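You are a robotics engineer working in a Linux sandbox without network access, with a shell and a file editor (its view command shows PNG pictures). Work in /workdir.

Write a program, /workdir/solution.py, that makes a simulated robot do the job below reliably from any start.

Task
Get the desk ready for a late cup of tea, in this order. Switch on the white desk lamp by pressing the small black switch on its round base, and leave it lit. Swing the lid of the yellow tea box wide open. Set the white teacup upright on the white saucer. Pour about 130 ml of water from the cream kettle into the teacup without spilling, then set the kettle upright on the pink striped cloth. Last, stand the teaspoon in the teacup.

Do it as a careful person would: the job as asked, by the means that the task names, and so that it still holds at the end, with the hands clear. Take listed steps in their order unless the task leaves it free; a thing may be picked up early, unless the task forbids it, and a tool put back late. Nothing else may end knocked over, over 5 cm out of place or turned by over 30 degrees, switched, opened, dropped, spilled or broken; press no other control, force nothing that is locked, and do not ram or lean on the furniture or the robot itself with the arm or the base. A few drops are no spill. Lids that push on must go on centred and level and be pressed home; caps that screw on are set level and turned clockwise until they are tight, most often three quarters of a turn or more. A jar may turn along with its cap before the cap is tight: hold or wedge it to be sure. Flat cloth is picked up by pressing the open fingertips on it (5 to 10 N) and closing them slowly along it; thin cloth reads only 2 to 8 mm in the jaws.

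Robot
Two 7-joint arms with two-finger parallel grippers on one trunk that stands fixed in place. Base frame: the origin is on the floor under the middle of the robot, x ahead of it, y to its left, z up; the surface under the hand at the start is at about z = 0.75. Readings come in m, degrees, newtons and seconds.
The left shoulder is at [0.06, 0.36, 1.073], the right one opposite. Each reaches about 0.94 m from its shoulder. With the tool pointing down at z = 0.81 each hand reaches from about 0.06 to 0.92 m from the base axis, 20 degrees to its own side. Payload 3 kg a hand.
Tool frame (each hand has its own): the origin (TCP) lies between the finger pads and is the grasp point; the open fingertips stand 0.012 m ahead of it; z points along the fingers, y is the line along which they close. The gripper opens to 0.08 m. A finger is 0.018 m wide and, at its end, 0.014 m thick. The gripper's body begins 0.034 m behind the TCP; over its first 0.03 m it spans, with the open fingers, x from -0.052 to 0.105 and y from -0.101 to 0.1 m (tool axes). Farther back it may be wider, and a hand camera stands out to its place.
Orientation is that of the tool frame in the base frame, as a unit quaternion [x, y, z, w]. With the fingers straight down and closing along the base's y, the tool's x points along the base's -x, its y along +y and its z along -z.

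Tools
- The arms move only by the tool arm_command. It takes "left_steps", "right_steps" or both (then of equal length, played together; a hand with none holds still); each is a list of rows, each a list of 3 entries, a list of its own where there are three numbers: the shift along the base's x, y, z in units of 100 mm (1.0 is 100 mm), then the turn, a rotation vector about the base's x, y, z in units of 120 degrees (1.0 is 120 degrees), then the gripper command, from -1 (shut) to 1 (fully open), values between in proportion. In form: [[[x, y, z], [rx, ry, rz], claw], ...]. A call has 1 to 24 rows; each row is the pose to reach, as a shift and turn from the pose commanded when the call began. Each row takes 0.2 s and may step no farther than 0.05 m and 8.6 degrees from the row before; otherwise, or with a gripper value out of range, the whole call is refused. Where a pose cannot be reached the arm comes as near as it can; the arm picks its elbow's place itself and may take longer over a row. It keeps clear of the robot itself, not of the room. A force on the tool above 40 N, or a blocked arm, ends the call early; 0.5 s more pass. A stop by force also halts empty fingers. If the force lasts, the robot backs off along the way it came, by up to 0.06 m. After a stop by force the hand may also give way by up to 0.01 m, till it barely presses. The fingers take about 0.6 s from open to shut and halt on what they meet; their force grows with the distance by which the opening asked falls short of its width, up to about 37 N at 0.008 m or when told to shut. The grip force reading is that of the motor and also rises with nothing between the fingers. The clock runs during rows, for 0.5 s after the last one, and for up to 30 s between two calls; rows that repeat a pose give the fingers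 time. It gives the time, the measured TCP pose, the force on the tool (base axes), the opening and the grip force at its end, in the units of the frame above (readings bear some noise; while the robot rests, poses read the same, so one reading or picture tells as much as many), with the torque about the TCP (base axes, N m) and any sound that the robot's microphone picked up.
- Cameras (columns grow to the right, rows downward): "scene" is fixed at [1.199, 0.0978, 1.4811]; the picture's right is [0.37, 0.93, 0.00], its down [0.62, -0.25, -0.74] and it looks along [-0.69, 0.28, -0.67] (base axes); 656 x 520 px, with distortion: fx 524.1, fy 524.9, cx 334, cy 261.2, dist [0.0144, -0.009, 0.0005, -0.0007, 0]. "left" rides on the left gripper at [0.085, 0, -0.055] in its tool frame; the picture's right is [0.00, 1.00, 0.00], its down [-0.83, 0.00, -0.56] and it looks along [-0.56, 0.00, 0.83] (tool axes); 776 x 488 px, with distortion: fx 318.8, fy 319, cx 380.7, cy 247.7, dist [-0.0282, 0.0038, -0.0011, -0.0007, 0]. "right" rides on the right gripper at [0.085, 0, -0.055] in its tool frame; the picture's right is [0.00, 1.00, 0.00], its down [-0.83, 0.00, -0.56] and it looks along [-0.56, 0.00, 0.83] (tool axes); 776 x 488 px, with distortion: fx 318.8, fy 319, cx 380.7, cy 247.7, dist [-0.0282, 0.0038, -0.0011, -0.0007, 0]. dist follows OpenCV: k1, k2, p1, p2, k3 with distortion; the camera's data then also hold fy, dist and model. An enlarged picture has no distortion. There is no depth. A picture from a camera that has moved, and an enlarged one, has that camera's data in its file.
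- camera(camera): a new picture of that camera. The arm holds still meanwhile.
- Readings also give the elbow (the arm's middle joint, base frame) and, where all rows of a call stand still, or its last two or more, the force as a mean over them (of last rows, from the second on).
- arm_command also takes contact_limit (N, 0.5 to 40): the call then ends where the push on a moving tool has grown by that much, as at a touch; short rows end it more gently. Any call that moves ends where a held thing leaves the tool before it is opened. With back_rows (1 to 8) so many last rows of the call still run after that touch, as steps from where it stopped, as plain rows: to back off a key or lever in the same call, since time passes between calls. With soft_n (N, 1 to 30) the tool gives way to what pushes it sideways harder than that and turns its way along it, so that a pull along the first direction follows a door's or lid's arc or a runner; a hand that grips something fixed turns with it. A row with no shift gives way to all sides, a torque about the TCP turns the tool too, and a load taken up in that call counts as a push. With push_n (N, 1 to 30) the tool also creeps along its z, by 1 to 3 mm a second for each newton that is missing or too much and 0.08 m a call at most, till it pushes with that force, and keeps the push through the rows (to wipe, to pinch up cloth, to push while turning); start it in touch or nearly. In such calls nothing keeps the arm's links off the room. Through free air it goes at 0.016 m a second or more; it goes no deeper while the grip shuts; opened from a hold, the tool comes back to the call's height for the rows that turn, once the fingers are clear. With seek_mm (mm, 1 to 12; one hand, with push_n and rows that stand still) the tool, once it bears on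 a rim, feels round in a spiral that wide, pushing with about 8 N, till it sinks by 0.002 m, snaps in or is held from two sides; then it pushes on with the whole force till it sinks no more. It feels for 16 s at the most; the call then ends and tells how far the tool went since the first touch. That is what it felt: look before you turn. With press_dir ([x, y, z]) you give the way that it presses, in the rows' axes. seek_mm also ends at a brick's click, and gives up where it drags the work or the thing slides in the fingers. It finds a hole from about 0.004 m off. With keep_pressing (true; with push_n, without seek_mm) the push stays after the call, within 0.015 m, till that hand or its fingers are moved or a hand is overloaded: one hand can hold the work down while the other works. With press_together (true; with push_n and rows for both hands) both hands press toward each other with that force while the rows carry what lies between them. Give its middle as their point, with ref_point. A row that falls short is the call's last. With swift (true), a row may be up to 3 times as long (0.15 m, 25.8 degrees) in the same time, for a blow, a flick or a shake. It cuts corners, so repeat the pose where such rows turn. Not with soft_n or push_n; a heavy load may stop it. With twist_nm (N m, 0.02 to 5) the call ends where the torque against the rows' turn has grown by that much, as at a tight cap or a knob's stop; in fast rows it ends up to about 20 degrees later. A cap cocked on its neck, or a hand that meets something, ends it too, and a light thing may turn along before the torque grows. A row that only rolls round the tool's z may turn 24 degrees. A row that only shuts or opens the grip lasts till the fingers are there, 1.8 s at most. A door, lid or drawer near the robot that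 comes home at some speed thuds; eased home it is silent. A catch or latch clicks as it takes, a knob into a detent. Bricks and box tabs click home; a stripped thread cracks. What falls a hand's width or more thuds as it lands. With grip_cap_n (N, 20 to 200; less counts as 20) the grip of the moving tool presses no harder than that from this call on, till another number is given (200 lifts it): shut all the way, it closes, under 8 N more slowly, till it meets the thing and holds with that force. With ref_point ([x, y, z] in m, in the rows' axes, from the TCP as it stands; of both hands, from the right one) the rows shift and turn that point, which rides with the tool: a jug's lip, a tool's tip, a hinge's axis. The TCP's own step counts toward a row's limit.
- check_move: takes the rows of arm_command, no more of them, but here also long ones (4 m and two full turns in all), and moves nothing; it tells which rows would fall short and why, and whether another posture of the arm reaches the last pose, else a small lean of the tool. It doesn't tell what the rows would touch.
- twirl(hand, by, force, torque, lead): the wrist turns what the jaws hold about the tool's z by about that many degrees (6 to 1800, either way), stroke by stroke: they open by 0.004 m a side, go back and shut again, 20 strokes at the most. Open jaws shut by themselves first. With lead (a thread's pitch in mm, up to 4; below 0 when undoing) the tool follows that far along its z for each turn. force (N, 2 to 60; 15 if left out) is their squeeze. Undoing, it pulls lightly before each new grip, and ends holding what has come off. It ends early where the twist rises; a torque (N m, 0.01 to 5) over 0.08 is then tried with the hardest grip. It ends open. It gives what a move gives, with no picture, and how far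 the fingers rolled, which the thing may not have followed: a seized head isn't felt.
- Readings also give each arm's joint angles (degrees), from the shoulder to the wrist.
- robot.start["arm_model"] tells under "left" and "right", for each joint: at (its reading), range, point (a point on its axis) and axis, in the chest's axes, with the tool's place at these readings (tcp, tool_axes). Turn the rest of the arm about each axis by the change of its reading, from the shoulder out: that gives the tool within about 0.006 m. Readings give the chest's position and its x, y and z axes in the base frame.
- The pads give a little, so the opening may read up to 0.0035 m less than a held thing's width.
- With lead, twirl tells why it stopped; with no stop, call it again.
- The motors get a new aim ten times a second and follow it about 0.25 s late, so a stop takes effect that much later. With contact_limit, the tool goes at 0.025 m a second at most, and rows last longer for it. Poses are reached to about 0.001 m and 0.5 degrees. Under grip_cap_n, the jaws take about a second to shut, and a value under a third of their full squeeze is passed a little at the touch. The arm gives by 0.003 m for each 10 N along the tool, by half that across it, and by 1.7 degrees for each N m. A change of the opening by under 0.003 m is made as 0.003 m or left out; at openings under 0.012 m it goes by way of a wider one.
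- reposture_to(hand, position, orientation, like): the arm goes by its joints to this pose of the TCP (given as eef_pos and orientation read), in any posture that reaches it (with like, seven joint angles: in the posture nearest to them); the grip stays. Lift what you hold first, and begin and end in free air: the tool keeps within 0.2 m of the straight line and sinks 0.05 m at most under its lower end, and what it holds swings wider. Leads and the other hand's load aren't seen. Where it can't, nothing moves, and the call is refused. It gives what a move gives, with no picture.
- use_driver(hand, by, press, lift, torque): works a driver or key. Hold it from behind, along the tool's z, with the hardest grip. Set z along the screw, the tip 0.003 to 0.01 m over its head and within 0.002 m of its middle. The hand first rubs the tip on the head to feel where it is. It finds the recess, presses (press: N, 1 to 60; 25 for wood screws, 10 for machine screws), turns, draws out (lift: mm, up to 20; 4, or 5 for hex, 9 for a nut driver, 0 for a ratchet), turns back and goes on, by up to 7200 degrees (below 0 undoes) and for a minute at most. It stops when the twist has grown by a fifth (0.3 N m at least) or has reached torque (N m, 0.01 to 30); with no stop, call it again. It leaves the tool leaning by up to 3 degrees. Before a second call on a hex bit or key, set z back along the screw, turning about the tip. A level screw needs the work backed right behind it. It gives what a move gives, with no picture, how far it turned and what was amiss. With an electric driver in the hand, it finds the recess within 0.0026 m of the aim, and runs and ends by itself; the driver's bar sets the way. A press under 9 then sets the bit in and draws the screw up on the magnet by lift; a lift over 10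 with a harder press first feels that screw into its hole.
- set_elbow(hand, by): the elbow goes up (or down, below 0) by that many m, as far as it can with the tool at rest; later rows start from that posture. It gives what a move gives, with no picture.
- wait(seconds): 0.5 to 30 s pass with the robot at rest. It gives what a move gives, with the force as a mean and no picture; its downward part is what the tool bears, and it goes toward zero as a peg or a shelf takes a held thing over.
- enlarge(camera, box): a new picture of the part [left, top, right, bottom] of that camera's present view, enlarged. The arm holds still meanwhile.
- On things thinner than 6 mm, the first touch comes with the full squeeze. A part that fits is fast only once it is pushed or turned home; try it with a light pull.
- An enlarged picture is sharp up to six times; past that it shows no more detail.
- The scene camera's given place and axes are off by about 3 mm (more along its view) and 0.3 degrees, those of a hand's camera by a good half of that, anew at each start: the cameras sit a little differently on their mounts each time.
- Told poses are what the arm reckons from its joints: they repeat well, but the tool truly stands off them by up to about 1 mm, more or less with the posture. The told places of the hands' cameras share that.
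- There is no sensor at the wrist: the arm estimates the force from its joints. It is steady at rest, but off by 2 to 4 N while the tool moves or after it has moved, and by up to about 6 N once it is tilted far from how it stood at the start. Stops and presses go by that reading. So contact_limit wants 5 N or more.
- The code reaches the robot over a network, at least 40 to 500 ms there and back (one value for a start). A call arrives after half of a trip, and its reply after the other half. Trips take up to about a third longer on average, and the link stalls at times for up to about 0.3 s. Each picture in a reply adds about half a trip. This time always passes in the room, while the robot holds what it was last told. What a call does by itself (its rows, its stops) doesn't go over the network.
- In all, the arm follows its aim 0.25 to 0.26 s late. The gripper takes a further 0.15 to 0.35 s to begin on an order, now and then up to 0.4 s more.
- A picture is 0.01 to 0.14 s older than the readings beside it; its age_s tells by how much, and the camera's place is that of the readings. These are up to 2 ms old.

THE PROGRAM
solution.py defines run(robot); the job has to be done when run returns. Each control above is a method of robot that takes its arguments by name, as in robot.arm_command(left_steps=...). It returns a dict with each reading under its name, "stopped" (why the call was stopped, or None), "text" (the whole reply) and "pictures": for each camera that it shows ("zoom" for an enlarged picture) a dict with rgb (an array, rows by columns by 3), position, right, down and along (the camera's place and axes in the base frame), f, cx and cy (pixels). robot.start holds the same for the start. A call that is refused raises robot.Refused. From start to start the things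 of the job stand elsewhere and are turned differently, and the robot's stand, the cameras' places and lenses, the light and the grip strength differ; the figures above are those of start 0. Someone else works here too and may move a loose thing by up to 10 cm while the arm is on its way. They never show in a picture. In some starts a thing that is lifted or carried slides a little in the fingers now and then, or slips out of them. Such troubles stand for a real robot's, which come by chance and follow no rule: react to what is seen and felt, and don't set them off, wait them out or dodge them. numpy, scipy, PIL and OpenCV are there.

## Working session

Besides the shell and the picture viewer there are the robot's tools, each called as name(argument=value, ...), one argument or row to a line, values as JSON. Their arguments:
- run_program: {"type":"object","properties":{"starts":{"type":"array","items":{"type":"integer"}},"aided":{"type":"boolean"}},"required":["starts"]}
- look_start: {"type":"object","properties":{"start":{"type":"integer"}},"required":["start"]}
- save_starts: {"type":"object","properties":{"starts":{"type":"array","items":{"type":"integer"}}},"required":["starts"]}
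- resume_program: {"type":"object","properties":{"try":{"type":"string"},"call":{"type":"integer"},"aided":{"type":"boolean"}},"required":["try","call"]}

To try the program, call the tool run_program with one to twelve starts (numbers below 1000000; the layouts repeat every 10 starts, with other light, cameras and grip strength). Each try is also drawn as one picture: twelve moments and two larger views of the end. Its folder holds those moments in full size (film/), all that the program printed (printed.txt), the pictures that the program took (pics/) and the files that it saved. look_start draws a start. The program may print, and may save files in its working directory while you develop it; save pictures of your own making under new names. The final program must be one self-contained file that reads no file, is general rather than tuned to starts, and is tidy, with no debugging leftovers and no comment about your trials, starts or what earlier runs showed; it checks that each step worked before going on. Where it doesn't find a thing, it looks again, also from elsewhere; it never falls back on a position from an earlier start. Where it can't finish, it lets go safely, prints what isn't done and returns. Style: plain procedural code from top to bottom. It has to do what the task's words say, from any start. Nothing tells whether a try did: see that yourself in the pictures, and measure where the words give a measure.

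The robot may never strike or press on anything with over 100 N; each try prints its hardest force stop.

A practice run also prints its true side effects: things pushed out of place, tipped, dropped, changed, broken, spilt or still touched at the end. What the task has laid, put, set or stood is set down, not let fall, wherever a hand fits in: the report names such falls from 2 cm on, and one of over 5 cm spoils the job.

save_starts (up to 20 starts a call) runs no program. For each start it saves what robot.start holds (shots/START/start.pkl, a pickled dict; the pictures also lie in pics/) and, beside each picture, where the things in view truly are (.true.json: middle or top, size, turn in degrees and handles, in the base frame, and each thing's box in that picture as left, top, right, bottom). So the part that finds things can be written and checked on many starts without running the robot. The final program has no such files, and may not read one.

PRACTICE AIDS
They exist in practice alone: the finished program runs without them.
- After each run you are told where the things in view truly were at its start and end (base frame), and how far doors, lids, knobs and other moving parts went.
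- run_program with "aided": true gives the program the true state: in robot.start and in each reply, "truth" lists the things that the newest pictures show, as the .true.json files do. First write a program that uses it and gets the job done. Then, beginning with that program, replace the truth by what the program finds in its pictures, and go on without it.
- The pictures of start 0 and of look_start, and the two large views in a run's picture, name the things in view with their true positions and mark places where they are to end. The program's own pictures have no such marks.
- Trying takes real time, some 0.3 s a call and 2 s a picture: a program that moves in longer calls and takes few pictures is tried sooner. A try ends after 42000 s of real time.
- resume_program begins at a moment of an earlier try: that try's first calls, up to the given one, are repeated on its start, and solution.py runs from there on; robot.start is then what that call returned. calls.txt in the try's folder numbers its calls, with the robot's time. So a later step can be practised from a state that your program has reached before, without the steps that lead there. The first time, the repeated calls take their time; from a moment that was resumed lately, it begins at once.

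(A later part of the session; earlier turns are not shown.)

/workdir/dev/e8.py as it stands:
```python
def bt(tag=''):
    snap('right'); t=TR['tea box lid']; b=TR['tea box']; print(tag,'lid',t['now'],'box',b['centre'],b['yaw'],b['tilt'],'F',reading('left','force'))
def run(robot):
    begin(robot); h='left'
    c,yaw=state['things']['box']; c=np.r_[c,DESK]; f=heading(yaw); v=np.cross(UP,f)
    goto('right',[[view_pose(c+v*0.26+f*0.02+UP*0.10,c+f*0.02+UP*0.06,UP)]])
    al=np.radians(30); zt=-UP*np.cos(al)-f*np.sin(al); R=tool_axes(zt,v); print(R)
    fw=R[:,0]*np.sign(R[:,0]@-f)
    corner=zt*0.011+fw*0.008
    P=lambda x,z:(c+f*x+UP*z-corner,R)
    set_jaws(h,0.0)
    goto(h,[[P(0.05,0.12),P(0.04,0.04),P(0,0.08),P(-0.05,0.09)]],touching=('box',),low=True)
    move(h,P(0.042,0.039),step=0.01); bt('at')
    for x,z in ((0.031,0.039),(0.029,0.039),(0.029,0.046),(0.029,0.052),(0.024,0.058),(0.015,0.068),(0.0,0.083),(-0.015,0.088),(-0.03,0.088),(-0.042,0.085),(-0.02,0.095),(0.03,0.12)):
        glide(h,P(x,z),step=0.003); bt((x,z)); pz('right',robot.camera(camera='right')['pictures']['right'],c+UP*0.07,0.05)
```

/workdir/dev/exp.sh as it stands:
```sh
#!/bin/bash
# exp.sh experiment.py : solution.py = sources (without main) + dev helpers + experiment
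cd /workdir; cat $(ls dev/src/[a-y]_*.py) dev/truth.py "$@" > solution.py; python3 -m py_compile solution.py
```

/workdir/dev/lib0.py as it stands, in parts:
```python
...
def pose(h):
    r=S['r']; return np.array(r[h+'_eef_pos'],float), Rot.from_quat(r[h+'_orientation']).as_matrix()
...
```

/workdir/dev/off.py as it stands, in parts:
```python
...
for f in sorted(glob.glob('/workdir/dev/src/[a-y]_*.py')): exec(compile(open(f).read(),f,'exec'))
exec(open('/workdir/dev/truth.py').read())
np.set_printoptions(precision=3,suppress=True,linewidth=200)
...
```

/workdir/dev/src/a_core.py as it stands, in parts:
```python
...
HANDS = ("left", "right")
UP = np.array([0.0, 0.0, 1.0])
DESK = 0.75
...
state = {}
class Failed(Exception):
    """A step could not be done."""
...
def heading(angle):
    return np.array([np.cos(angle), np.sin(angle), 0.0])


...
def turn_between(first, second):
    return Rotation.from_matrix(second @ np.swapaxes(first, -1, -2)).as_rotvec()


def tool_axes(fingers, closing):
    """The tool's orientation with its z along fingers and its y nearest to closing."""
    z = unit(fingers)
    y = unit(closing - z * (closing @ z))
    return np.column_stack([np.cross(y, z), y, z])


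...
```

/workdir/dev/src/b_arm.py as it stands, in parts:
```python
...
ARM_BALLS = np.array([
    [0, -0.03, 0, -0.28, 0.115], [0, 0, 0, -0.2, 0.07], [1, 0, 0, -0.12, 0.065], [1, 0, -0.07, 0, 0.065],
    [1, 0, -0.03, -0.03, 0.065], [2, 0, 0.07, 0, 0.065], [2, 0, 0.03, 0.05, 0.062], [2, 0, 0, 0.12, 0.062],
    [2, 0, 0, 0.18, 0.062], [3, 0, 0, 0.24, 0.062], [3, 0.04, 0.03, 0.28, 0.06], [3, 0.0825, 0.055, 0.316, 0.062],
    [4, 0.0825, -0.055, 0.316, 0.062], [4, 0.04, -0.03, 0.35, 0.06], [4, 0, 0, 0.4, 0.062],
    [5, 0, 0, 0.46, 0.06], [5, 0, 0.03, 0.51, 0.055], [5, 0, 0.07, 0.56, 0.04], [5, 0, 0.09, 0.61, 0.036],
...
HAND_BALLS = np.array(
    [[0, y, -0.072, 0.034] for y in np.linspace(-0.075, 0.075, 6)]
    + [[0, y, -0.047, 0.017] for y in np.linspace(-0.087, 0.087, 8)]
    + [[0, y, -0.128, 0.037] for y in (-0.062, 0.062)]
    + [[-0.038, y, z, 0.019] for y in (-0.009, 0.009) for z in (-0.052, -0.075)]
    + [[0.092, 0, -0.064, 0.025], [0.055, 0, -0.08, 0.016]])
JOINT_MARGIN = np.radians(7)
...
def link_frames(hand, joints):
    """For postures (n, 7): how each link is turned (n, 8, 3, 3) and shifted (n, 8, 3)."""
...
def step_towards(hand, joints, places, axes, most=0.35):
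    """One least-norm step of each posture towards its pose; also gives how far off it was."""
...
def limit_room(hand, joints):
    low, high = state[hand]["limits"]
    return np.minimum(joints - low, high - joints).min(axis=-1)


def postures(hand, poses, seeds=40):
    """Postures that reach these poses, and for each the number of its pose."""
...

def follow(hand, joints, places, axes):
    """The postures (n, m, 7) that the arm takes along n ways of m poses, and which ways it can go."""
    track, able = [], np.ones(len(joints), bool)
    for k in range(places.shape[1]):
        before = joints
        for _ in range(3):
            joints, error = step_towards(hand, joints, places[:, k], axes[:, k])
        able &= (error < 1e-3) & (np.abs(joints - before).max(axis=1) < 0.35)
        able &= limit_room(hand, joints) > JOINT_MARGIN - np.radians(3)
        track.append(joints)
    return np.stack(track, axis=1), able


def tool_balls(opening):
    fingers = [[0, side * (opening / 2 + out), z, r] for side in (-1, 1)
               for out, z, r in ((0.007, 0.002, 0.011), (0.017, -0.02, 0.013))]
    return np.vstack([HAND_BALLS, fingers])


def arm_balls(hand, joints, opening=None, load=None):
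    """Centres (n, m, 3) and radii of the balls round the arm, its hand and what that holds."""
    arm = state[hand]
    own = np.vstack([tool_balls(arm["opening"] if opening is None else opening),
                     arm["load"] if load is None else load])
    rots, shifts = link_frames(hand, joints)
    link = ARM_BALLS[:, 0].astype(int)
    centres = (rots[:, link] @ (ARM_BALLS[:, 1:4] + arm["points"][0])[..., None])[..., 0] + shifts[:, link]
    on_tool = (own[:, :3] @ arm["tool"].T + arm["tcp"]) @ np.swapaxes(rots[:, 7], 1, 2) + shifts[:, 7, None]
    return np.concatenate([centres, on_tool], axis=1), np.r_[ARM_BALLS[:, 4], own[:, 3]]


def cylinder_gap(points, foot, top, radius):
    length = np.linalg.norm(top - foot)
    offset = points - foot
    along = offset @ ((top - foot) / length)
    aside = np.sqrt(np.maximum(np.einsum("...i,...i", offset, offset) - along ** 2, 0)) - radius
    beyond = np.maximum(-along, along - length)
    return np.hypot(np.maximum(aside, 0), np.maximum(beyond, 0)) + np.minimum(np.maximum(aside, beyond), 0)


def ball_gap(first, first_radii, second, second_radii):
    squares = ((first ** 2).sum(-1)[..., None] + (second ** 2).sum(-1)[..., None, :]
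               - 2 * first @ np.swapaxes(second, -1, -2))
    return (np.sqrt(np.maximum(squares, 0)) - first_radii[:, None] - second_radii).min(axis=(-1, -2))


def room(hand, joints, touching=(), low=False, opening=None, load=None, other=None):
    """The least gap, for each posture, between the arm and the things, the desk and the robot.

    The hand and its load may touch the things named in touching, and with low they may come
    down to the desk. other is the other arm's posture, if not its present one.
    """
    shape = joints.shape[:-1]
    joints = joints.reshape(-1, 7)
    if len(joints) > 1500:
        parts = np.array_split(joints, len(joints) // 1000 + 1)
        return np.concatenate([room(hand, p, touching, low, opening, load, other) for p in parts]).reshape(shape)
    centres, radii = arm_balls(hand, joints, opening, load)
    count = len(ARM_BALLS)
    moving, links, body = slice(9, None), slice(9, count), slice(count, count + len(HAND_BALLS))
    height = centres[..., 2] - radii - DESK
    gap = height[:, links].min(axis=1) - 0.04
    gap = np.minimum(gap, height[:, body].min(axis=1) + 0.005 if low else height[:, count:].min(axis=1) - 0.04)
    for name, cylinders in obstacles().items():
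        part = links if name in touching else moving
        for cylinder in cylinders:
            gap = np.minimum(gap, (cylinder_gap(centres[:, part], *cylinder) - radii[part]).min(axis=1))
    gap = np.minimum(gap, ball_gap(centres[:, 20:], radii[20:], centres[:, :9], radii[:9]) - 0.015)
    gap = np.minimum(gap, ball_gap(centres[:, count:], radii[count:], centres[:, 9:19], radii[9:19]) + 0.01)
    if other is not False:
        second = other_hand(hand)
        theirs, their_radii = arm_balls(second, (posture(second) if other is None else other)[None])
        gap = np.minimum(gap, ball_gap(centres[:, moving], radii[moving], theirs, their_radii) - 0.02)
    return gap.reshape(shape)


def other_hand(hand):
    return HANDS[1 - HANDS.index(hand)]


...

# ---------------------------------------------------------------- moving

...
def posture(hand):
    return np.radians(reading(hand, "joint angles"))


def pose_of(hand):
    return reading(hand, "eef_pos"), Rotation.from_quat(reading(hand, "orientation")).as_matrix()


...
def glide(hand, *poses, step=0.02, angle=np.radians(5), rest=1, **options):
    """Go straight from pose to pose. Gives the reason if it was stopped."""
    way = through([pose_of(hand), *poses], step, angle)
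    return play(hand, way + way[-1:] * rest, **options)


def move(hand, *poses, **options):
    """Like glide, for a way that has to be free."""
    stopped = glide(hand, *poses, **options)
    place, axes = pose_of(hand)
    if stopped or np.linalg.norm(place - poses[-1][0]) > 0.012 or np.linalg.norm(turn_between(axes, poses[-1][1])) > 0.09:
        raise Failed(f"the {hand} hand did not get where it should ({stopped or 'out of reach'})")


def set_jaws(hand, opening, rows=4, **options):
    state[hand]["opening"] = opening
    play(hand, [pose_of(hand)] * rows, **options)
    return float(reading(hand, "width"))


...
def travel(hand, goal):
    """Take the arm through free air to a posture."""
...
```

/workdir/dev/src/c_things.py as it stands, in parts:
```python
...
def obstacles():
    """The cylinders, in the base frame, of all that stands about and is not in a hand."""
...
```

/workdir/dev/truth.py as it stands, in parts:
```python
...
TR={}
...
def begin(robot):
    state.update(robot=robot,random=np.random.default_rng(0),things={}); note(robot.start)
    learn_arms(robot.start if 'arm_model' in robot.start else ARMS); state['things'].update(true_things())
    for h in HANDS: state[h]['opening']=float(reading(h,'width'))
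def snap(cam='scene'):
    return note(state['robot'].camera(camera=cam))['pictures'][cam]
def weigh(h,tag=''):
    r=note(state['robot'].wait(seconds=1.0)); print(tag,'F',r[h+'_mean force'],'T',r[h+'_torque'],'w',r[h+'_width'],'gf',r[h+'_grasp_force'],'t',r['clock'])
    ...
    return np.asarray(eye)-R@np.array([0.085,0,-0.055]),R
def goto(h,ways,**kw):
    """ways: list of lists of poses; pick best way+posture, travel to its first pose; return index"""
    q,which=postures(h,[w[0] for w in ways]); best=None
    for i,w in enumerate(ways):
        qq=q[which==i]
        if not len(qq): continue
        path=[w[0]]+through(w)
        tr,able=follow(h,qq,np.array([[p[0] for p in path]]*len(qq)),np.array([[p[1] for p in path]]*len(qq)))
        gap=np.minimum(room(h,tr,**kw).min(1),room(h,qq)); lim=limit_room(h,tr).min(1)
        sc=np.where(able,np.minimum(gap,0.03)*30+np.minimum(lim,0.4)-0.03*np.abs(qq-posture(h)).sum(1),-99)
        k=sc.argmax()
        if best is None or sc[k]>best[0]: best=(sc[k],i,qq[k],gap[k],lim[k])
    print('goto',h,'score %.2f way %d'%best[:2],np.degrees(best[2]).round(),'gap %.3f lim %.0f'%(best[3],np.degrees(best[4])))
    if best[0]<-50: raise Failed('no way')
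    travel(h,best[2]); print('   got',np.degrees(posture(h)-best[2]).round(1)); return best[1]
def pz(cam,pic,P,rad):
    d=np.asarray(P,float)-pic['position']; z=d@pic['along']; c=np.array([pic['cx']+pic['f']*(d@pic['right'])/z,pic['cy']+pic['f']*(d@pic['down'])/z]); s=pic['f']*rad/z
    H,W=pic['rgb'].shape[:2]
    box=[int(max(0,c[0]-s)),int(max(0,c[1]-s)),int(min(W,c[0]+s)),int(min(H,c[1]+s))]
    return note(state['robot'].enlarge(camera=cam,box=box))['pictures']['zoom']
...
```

View /workdir/view/m.png

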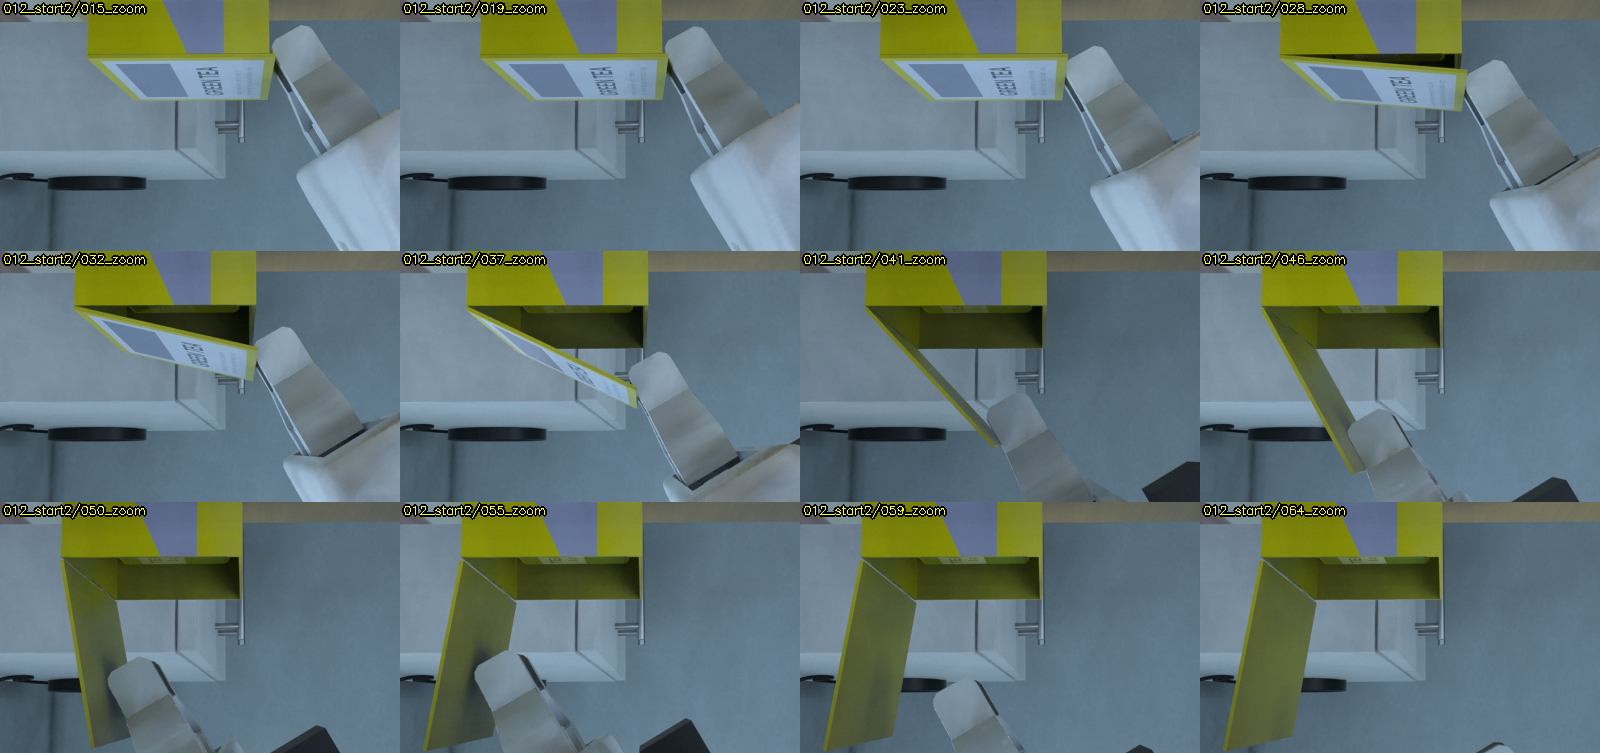

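```bash
cd /workdir
python3 - <<'E'
s=open('/workdir/dev/src/b_arm.py').read()
a=s.index('def follow(hand'); b=s.index('def tool_balls')
s=s[:a]+'''def follow(hand, joints, ways):
    """The postures (n, m, 7) that the arm takes along n ways of poses, and which ways it can go."""
    places, axes = (np.array([[pose[i] for pose in way] for way in ways]) for i in (0, 1))
    track, able = [joints], np.ones(len(joints), bool)
    for k in range(places.shape[1] - 1):
        shift, turn = places[:, k + 1] - places[:, k], turn_between(axes[:, k], axes[:, k + 1])
        count = int(max(np.linalg.norm(shift, axis=1).max() / 0.025, np.linalg.norm(turn, axis=1).max() / 0.12)) + 1
        for part in np.arange(1, count + 1) / count:
            alive = np.flatnonzero(able)
            if len(alive) == 0:
                break
            aim = (places[alive, k] + part * shift[alive],
                   Rotation.from_rotvec(part * turn[alive]).as_matrix() @ axes[alive, k])
            reached = joints[alive]
            for _ in range(3):
                reached, error = step_towards(hand, reached, *aim)
            able[alive] = ((error < 1e-3) & (np.abs(reached - joints[alive]).max(axis=1) < 0.4)
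                           & (limit_room(hand, reached) > 0.5 * JOINT_MARGIN))
            joints = joints.copy()
            joints[alive] = reached
            track.append(joints)
    return np.stack(track, axis=1), able


'''+s[b:]
a=s.index('# ---------------------------------------------------------------- moving')
s=s[:a]+'''# ---------------------------------------------------------------- planning

# A plan is a dict: the hand, its first and its latest posture, its latest pose, its legs by
# name, the ease of its tightest spot (1 is ample, 0 is touching) and its cost.

def worth(plan):
    return plan["ease"] - plan["cost"]


def ease_of(hand, track, gap):
    """How far a run of postures keeps from things, from joint limits and from a stretched arm."""
    limits = limit_room(hand, track).min(axis=-1) / np.radians(22)
    stretch = (track[..., 3].min(axis=-1) - np.radians(30)) / np.radians(25)
    return np.minimum(np.minimum(limits, stretch), np.minimum(gap / 0.025, 1))


def best_plans(plans, count):
    """The best of the plans, leaving out those that are all but the same as a better one."""
    kept = {}
    for plan in sorted(plans, key=worth, reverse=True):
        key = (plan["hand"], *np.round(np.r_[plan["first"], plan["joints"]] / 0.35))
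        kept.setdefault(key, plan)
    return list(kept.values())[:count]


def open_plans(choices, hands=HANDS, count=150, seeds=16, **checks):
    """Plans that begin at one of the choices: dicts with a pose, a cost and what else is to be kept."""
    plans = []
    for hand in hands:
        joints, which = postures(hand, [choice["pose"] for choice in choices], seeds)
        if len(joints) == 0:
            continue
        ease = ease_of(hand, joints[:, None], room(hand, joints, **checks))
        far = 0.015 * np.abs(joints - posture(hand)).sum(axis=1) + 0.15 * np.maximum(0, np.abs(joints[:, 1]) - 1)
        plans += [dict(choices[i], hand=hand, first=q, joints=q, ease=e, cost=choices[i].get("cost", 0) + c)
                  for q, i, e, c in zip(joints, which, ease, far) if e > 0]
    return best_plans(plans, count)


def plan_from_here(hand, **kept):
    return [dict(kept, hand=hand, first=posture(hand), joints=posture(hand), pose=pose_of(hand), ease=1.0, cost=0.0)]


def extend(plans, leg, options, count=60, **checks):
    """Add a leg to the plans. options(plan) lists dicts with a way of poses, a cost and what is to be kept."""
    longer = []
    for hand in HANDS:
        pairs = [(plan, option) for plan in plans if plan["hand"] == hand for option in options(plan)]
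        if not pairs:
            continue
        track, able = follow(hand, np.array([plan["joints"] for plan, _ in pairs]),
                             [[plan["pose"], *option["way"]] for plan, option in pairs])
        if not able.any():
            continue
        pairs, track = [pair for pair, good in zip(pairs, able) if good], track[able]
        settings = dict(checks)
        if callable(settings.get("load")):
            settings["load"] = np.repeat([checks["load"](plan) for plan, _ in pairs], track.shape[1] - 1, axis=0)
        ease = ease_of(hand, track[:, 1:], room(hand, track[:, 1:], **settings).min(axis=1))
        effort = 0.01 * np.abs(np.diff(track, axis=1)).sum(axis=(1, 2))
        longer += [{**plan, **option, leg: option["way"], "pose": option["way"][-1], "joints": run[-1],
                    "ease": min(plan["ease"], e), "cost": plan["cost"] + option.get("cost", 0) + c}
                   for (plan, option), run, e, c in zip(pairs, track, ease, effort) if e > 0]
    return best_plans(longer, count)


'''+s[a:]
a=s.index('def arm_balls'); b=s.index('def cylinder_gap')
s=s[:a]+'''def arm_balls(hand, joints, opening=None, load=None):
    """Centres (n, m, 3) and radii of the balls round the arm, its hand and what that holds."""
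    arm = state[hand]
    own = tool_balls(arm["opening"] if opening is None else opening)
    load = arm["load"] if load is None else load
    own = np.concatenate([np.broadcast_to(part, (len(joints), *part.shape[-2:])) for part in (own, load)], axis=1)
    rots, shifts = link_frames(hand, joints)
    link = ARM_BALLS[:, 0].astype(int)
    centres = (rots[:, link] @ (ARM_BALLS[:, 1:4] + arm["points"][0])[..., None])[..., 0] + shifts[:, link]
    on_tool = (own[..., :3] @ arm["tool"].T + arm["tcp"]) @ np.swapaxes(rots[:, 7], 1, 2) + shifts[:, 7, None]
    return np.concatenate([centres, on_tool], axis=1), np.r_[ARM_BALLS[:, 4], own[0, :, 3]]


'''+s[b:]
a=s.index('def room(hand'); b=s.index('def other_hand')
s=s[:a]+'''def room(hand, joints, touching=(), gone=(), floor=0.04, opening=None, load=None, alone=False):
    """The least gap, for each posture, between the arm and the things, the desk and the robot.

    The hand and its load may touch the things named in touching; those in gone are not there.
    Fingers and load keep floor over the desk, or may touch it with None. With alone, the other
    arm is left out.
    """
    shape = joints.shape[:-1]
    joints = joints.reshape(-1, 7)
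    if len(joints) > 600:
        own_loads = load is not None and load.ndim == 3
        return np.concatenate([
            room(hand, joints[i:i + 600], touching, gone, floor, opening, load[i:i + 600] if own_loads else load, alone)
            for i in range(0, len(joints), 600)]).reshape(shape)
    centres, radii = arm_balls(hand, joints, opening, load)
    wrist, fingers = len(ARM_BALLS), len(ARM_BALLS) + len(HAND_BALLS)
    height = centres[..., 2] - radii - DESK
    gap = np.minimum(height[:, 9:wrist].min(axis=1) - 0.03, height[:, wrist:fingers].min(axis=1) + 0.005)
    if floor is not None:
        gap = np.minimum(gap, height[:, wrist:].min(axis=1) - floor + 0.015)
    least, most = centres.min(axis=0) - radii[:, None] - 0.05, centres.max(axis=0) + radii[:, None] + 0.05
    for name, cylinders in obstacles().items():
        for foot, top, radius in () if name in gone else cylinders:
            near = ((most > np.minimum(foot, top) - radius) & (least < np.maximum(foot, top) + radius)).all(axis=1)
            near[:9] = False
            near[wrist:] &= name not in touching
            if near.any():
                gap = np.minimum(gap, (cylinder_gap(centres[:, near], foot, top, radius) - radii[near]).min(axis=1))
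    gap = np.minimum(gap, ball_gap(centres[:, 20:], radii[20:], centres[:, :9], radii[:9]) - 0.015)
    gap = np.minimum(gap, ball_gap(centres[:, wrist:], radii[wrist:], centres[:, 9:18], radii[9:18]) + 0.01)
    theirs, their_radii = arm_balls(other_hand(hand), posture(other_hand(hand))[None])
    part = slice(0, 6 if alone else None)
    gap = np.minimum(gap, ball_gap(centres[:, 9:], radii[9:], theirs[:, part], their_radii[part]) - 0.02)
    return gap.reshape(shape)


'''+s[b:]
open('/workdir/dev/src/b_arm.py','w').write(s)
s=open('/workdir/dev/truth.py').read()
a=s.index('def goto('); b=s.index('def pz(')
s=s[:a]+'''def goto(h,ways,**kw):
    plans=open_plans([dict(pose=w[0],i=i) for i,w in enumerate(ways)],hands=(h,),seeds=60)
    if len(ways[0])>1: plans=extend(plans,'leg',lambda p:[dict(way=ways[p['i']][1:])],**kw)
    if not plans: raise Failed('no way')
    p=plans[0]; print('goto',h,'ease %.2f'%p['ease'],p['i'],np.degrees(p['first']).round())
    travel(h,p['first']); return p['i']
'''+s[b:]
open('/workdir/dev/truth.py','w').write(s)
E
cat > dev/e9.py <<'E'
def ct(tag=''):
    snap('scene'); t=TR['teacup']; print(tag,'cup',t['centre'],t['yaw'],t['tilt'],t['foot_top_z'],{k:v for k,v in t.items() if k not in('centre','yaw','tilt','foot_top_z','name','size','handles')})
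def run(robot):
    begin(robot); h='left'
    goto('right',[[(np.array([0.35,-0.5,1.1]),pose_of('right')[1])]])
    c,yaw=state['things']['cup']; c=np.r_[c,DESK]; s=np.r_[state['things']['saucer'][0],DESK]
    ways=[]
    for a in np.radians(np.arange(60,301,30))+yaw:
      for sg in (1,-1):
        r=heading(a); R=tool_axes(-UP-0.06*r,r*sg); o=r*0.0405+UP*0.053
        ways.append([(c+o+UP*0.07,R),(c+o,R),(c+o+UP*0.04,R),(s+o+UP*0.04,R),(s+o+UP*0.004,R),(s+o+UP*0.08,R)])
    set_jaws(h,0.03)
    w=ways[goto(h,ways,touching=('cup','saucer'),floor=None)]
    move(h,w[1],step=0.01); ct('at'); print(set_jaws(h,0)); weigh(h); ct('shut')
    move(h,w[2],step=0.01); weigh(h); ct('up'); snap(h)
    move(h,w[3],step=0.015); ct('over'); snap(h)
    move(h,(w[4][0]+UP*0.012,w[4][1]),step=0.01)
    print(glide(h,(w[4][0]-UP*0.006,w[4][1]),step=0.002,contact_limit=6)); print(pose_of(h)[0]-w[1][0]); weigh(h); ct('down')
    set_jaws(h,0.03); move(h,w[5]); ct('done'); print(TR['saucer'])
E
dev/exp.sh dev/e9.py
```

```text
(no output)
```

run_program(
  starts=[0],
  aided=true,
)

```text
start 0: the program ran to its end; ended at 31 s after 23 calls; force stops 0; side effects: none; picture: runs/013_start0/film.png
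truly, at the start (base frame, m): desk lamp switch middle [0.749, 0.585, 0.772], slid to -0.0 (shut 0.0, open 0.002); tea box lid middle [0.544, 0.445, 0.8], turned to -0.0 degrees (shut 0.0, open 115.0); teacup middle [0.436, 0.391, 0.781], turned 140.0 degrees; saucer middle [0.608, 0.269, 0.76], turned -45.0 degrees; kettle middle [0.373, 0.168, 0.848], turned 121.0 degrees; dish cloth middle [0.643, 0.007, 0.753], its own corners [[0.535, 0.008, 0.751], [0.539, 0.002, 0.753], [0.542, 0.006, 0.754], [0.543, 0.011, 0.756]], 27% lying open; teaspoon middle [0.779, 0.176, 0.757], turned 59.0 degrees; kettle lid middle [0.387, 0.143, 0.949], turned to -0.0 degrees (shut 0.0, open 82.0); kettle switch middle [0.444, 0.238, 0.772], turned to -0.0 degrees (shut 0.0, open 14.0); tea box middle [0.544, 0.445, 0.774], turned -45.0 degrees
truly, at the end (base frame, m): desk lamp switch middle [0.749, 0.585, 0.772], slid to -0.0 (shut 0.0, open 0.002); tea box lid middle [0.544, 0.445, 0.8], turned to -0.0 degrees (shut 0.0, open 115.0); teacup middle [0.605, 0.276, 0.787], turned 141.0 degrees; saucer middle [0.608, 0.269, 0.76], turned -45.0 degrees; kettle middle [0.373, 0.168, 0.848], turned 121.0 degrees; dish cloth middle [0.643, 0.007, 0.753], its own corners [[0.535, 0.008, 0.751], [0.539, 0.002, 0.753], [0.542, 0.006, 0.754], [0.543, 0.011, 0.756]], 27% lying open; teaspoon middle [0.779, 0.176, 0.757], turned 59.0 degrees; game console middle [0.742, 0.375, 0.767], turned -45.0 degrees; kettle switch middle [0.444, 0.238, 0.772], turned to -0.0 degrees (shut 0.0, open 14.0); tea box middle [0.544, 0.445, 0.774], turned -45.0 degrees; wallet middle [0.866, 0.301, 0.759], turned -33.0 degrees; scale power key middle [0.808, 0.095, 0.766], slid to -0.0 (shut 0.0, open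 0.002); kettle lid middle [0.387, 0.143, 0.949], turned to -0.0 degrees (shut 0.0, open 82.0); left desk drawer middle [0.621, 0.056, 0.652], slid to 0.0 (shut 0.0, open 0.32); desk scale middle [0.902, 0.096, 0.759], turned -53.0 degrees; computer mouse middle [0.965, 0.357, 0.769], turned 17.0 degrees
truly, parts that move: desk lamp switch slides from 0 (shut) to 2 (open) mm: -0 at the start, -0 to -0 on the way, -0 at the end; tea box lid turns from 0 (shut) to 115 (open) degrees: -0 at the start, -0 to -0 on the way, -0 at the end; kettle lid turns from 0 (shut) to 82 (open) degrees: -0 at the start, -0 to -0 on the way, -0 at the end; kettle switch turns from 0 (shut) to 14 (open) degrees: -0 at the start, -0 to -0 on the way, -0 at the end; scale power key slides from 0 (shut) to 2 (open) mm: -0 at the start, -0 to -0 on the way, -0 at the end; scale tare key slides from 0 (shut) to 2 (open) mm: -0 at the start, -0 to -0 on the way, -0 at the end; left desk drawer slides from 0 (shut) to 320 (open) mm: 0 at the start, 0 to 0 on the way, 0 at the end
goto right ease 1.00 0 [  7. -49. -27. 152. -21.  74.  -6.]
goto left ease 1.00 10 [  -5.    3.    3.  149.   -2.   31. -101.]
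at cup [0.436, 0.391, 0.781] 140.0 0 [0.75, 0.812] {}
0.005
 F [-3.72, 0.54, 6.32] T [-0.08, 0.32, 0.07] w 0.005 gf 37.6 t 14.9
shut cup [0.437, 0.39, 0.781] 141.0 2 [0.748, 0.815] {}
 F [-0.64, 0.1, -2.52] T [-0.19, -0.1, -0.02] w 0.0047 gf 37.2 t 18.3
up cup [0.44, 0.39, 0.813] 141.0 6 [0.775, 0.852] {}
over cup [0.601, 0.276, 0.816] 141.0 5 [0.778, 0.853] {}
stopped in row 4 (left hand): the force on the tool changed by as much as was asked; the commanded pose now lies on the row's line, as far along as the tool got
[ 0.16275671 -0.11341101  0.0116    ]
 F [-1.25, -0.05, 1.41] T [-0.15, -0.19, -0.04] w 0.0047 gf 37.0 t 27.2
down cup [0.602, 0.277, 0.788] 141.0 5 [0.751, 0.825] {}
done cup [0.605, 0.276, 0.787] 141.0 0 [0.756, 0.818] {}
{'name': 'saucer', 'centre': [0.608, 0.269, 0.76], 'size': [0.15, 0.148, 0.02], 'yaw': -45.0, 'tilt': 0, 'foot_top_z': [0.75, 0.77]}
```

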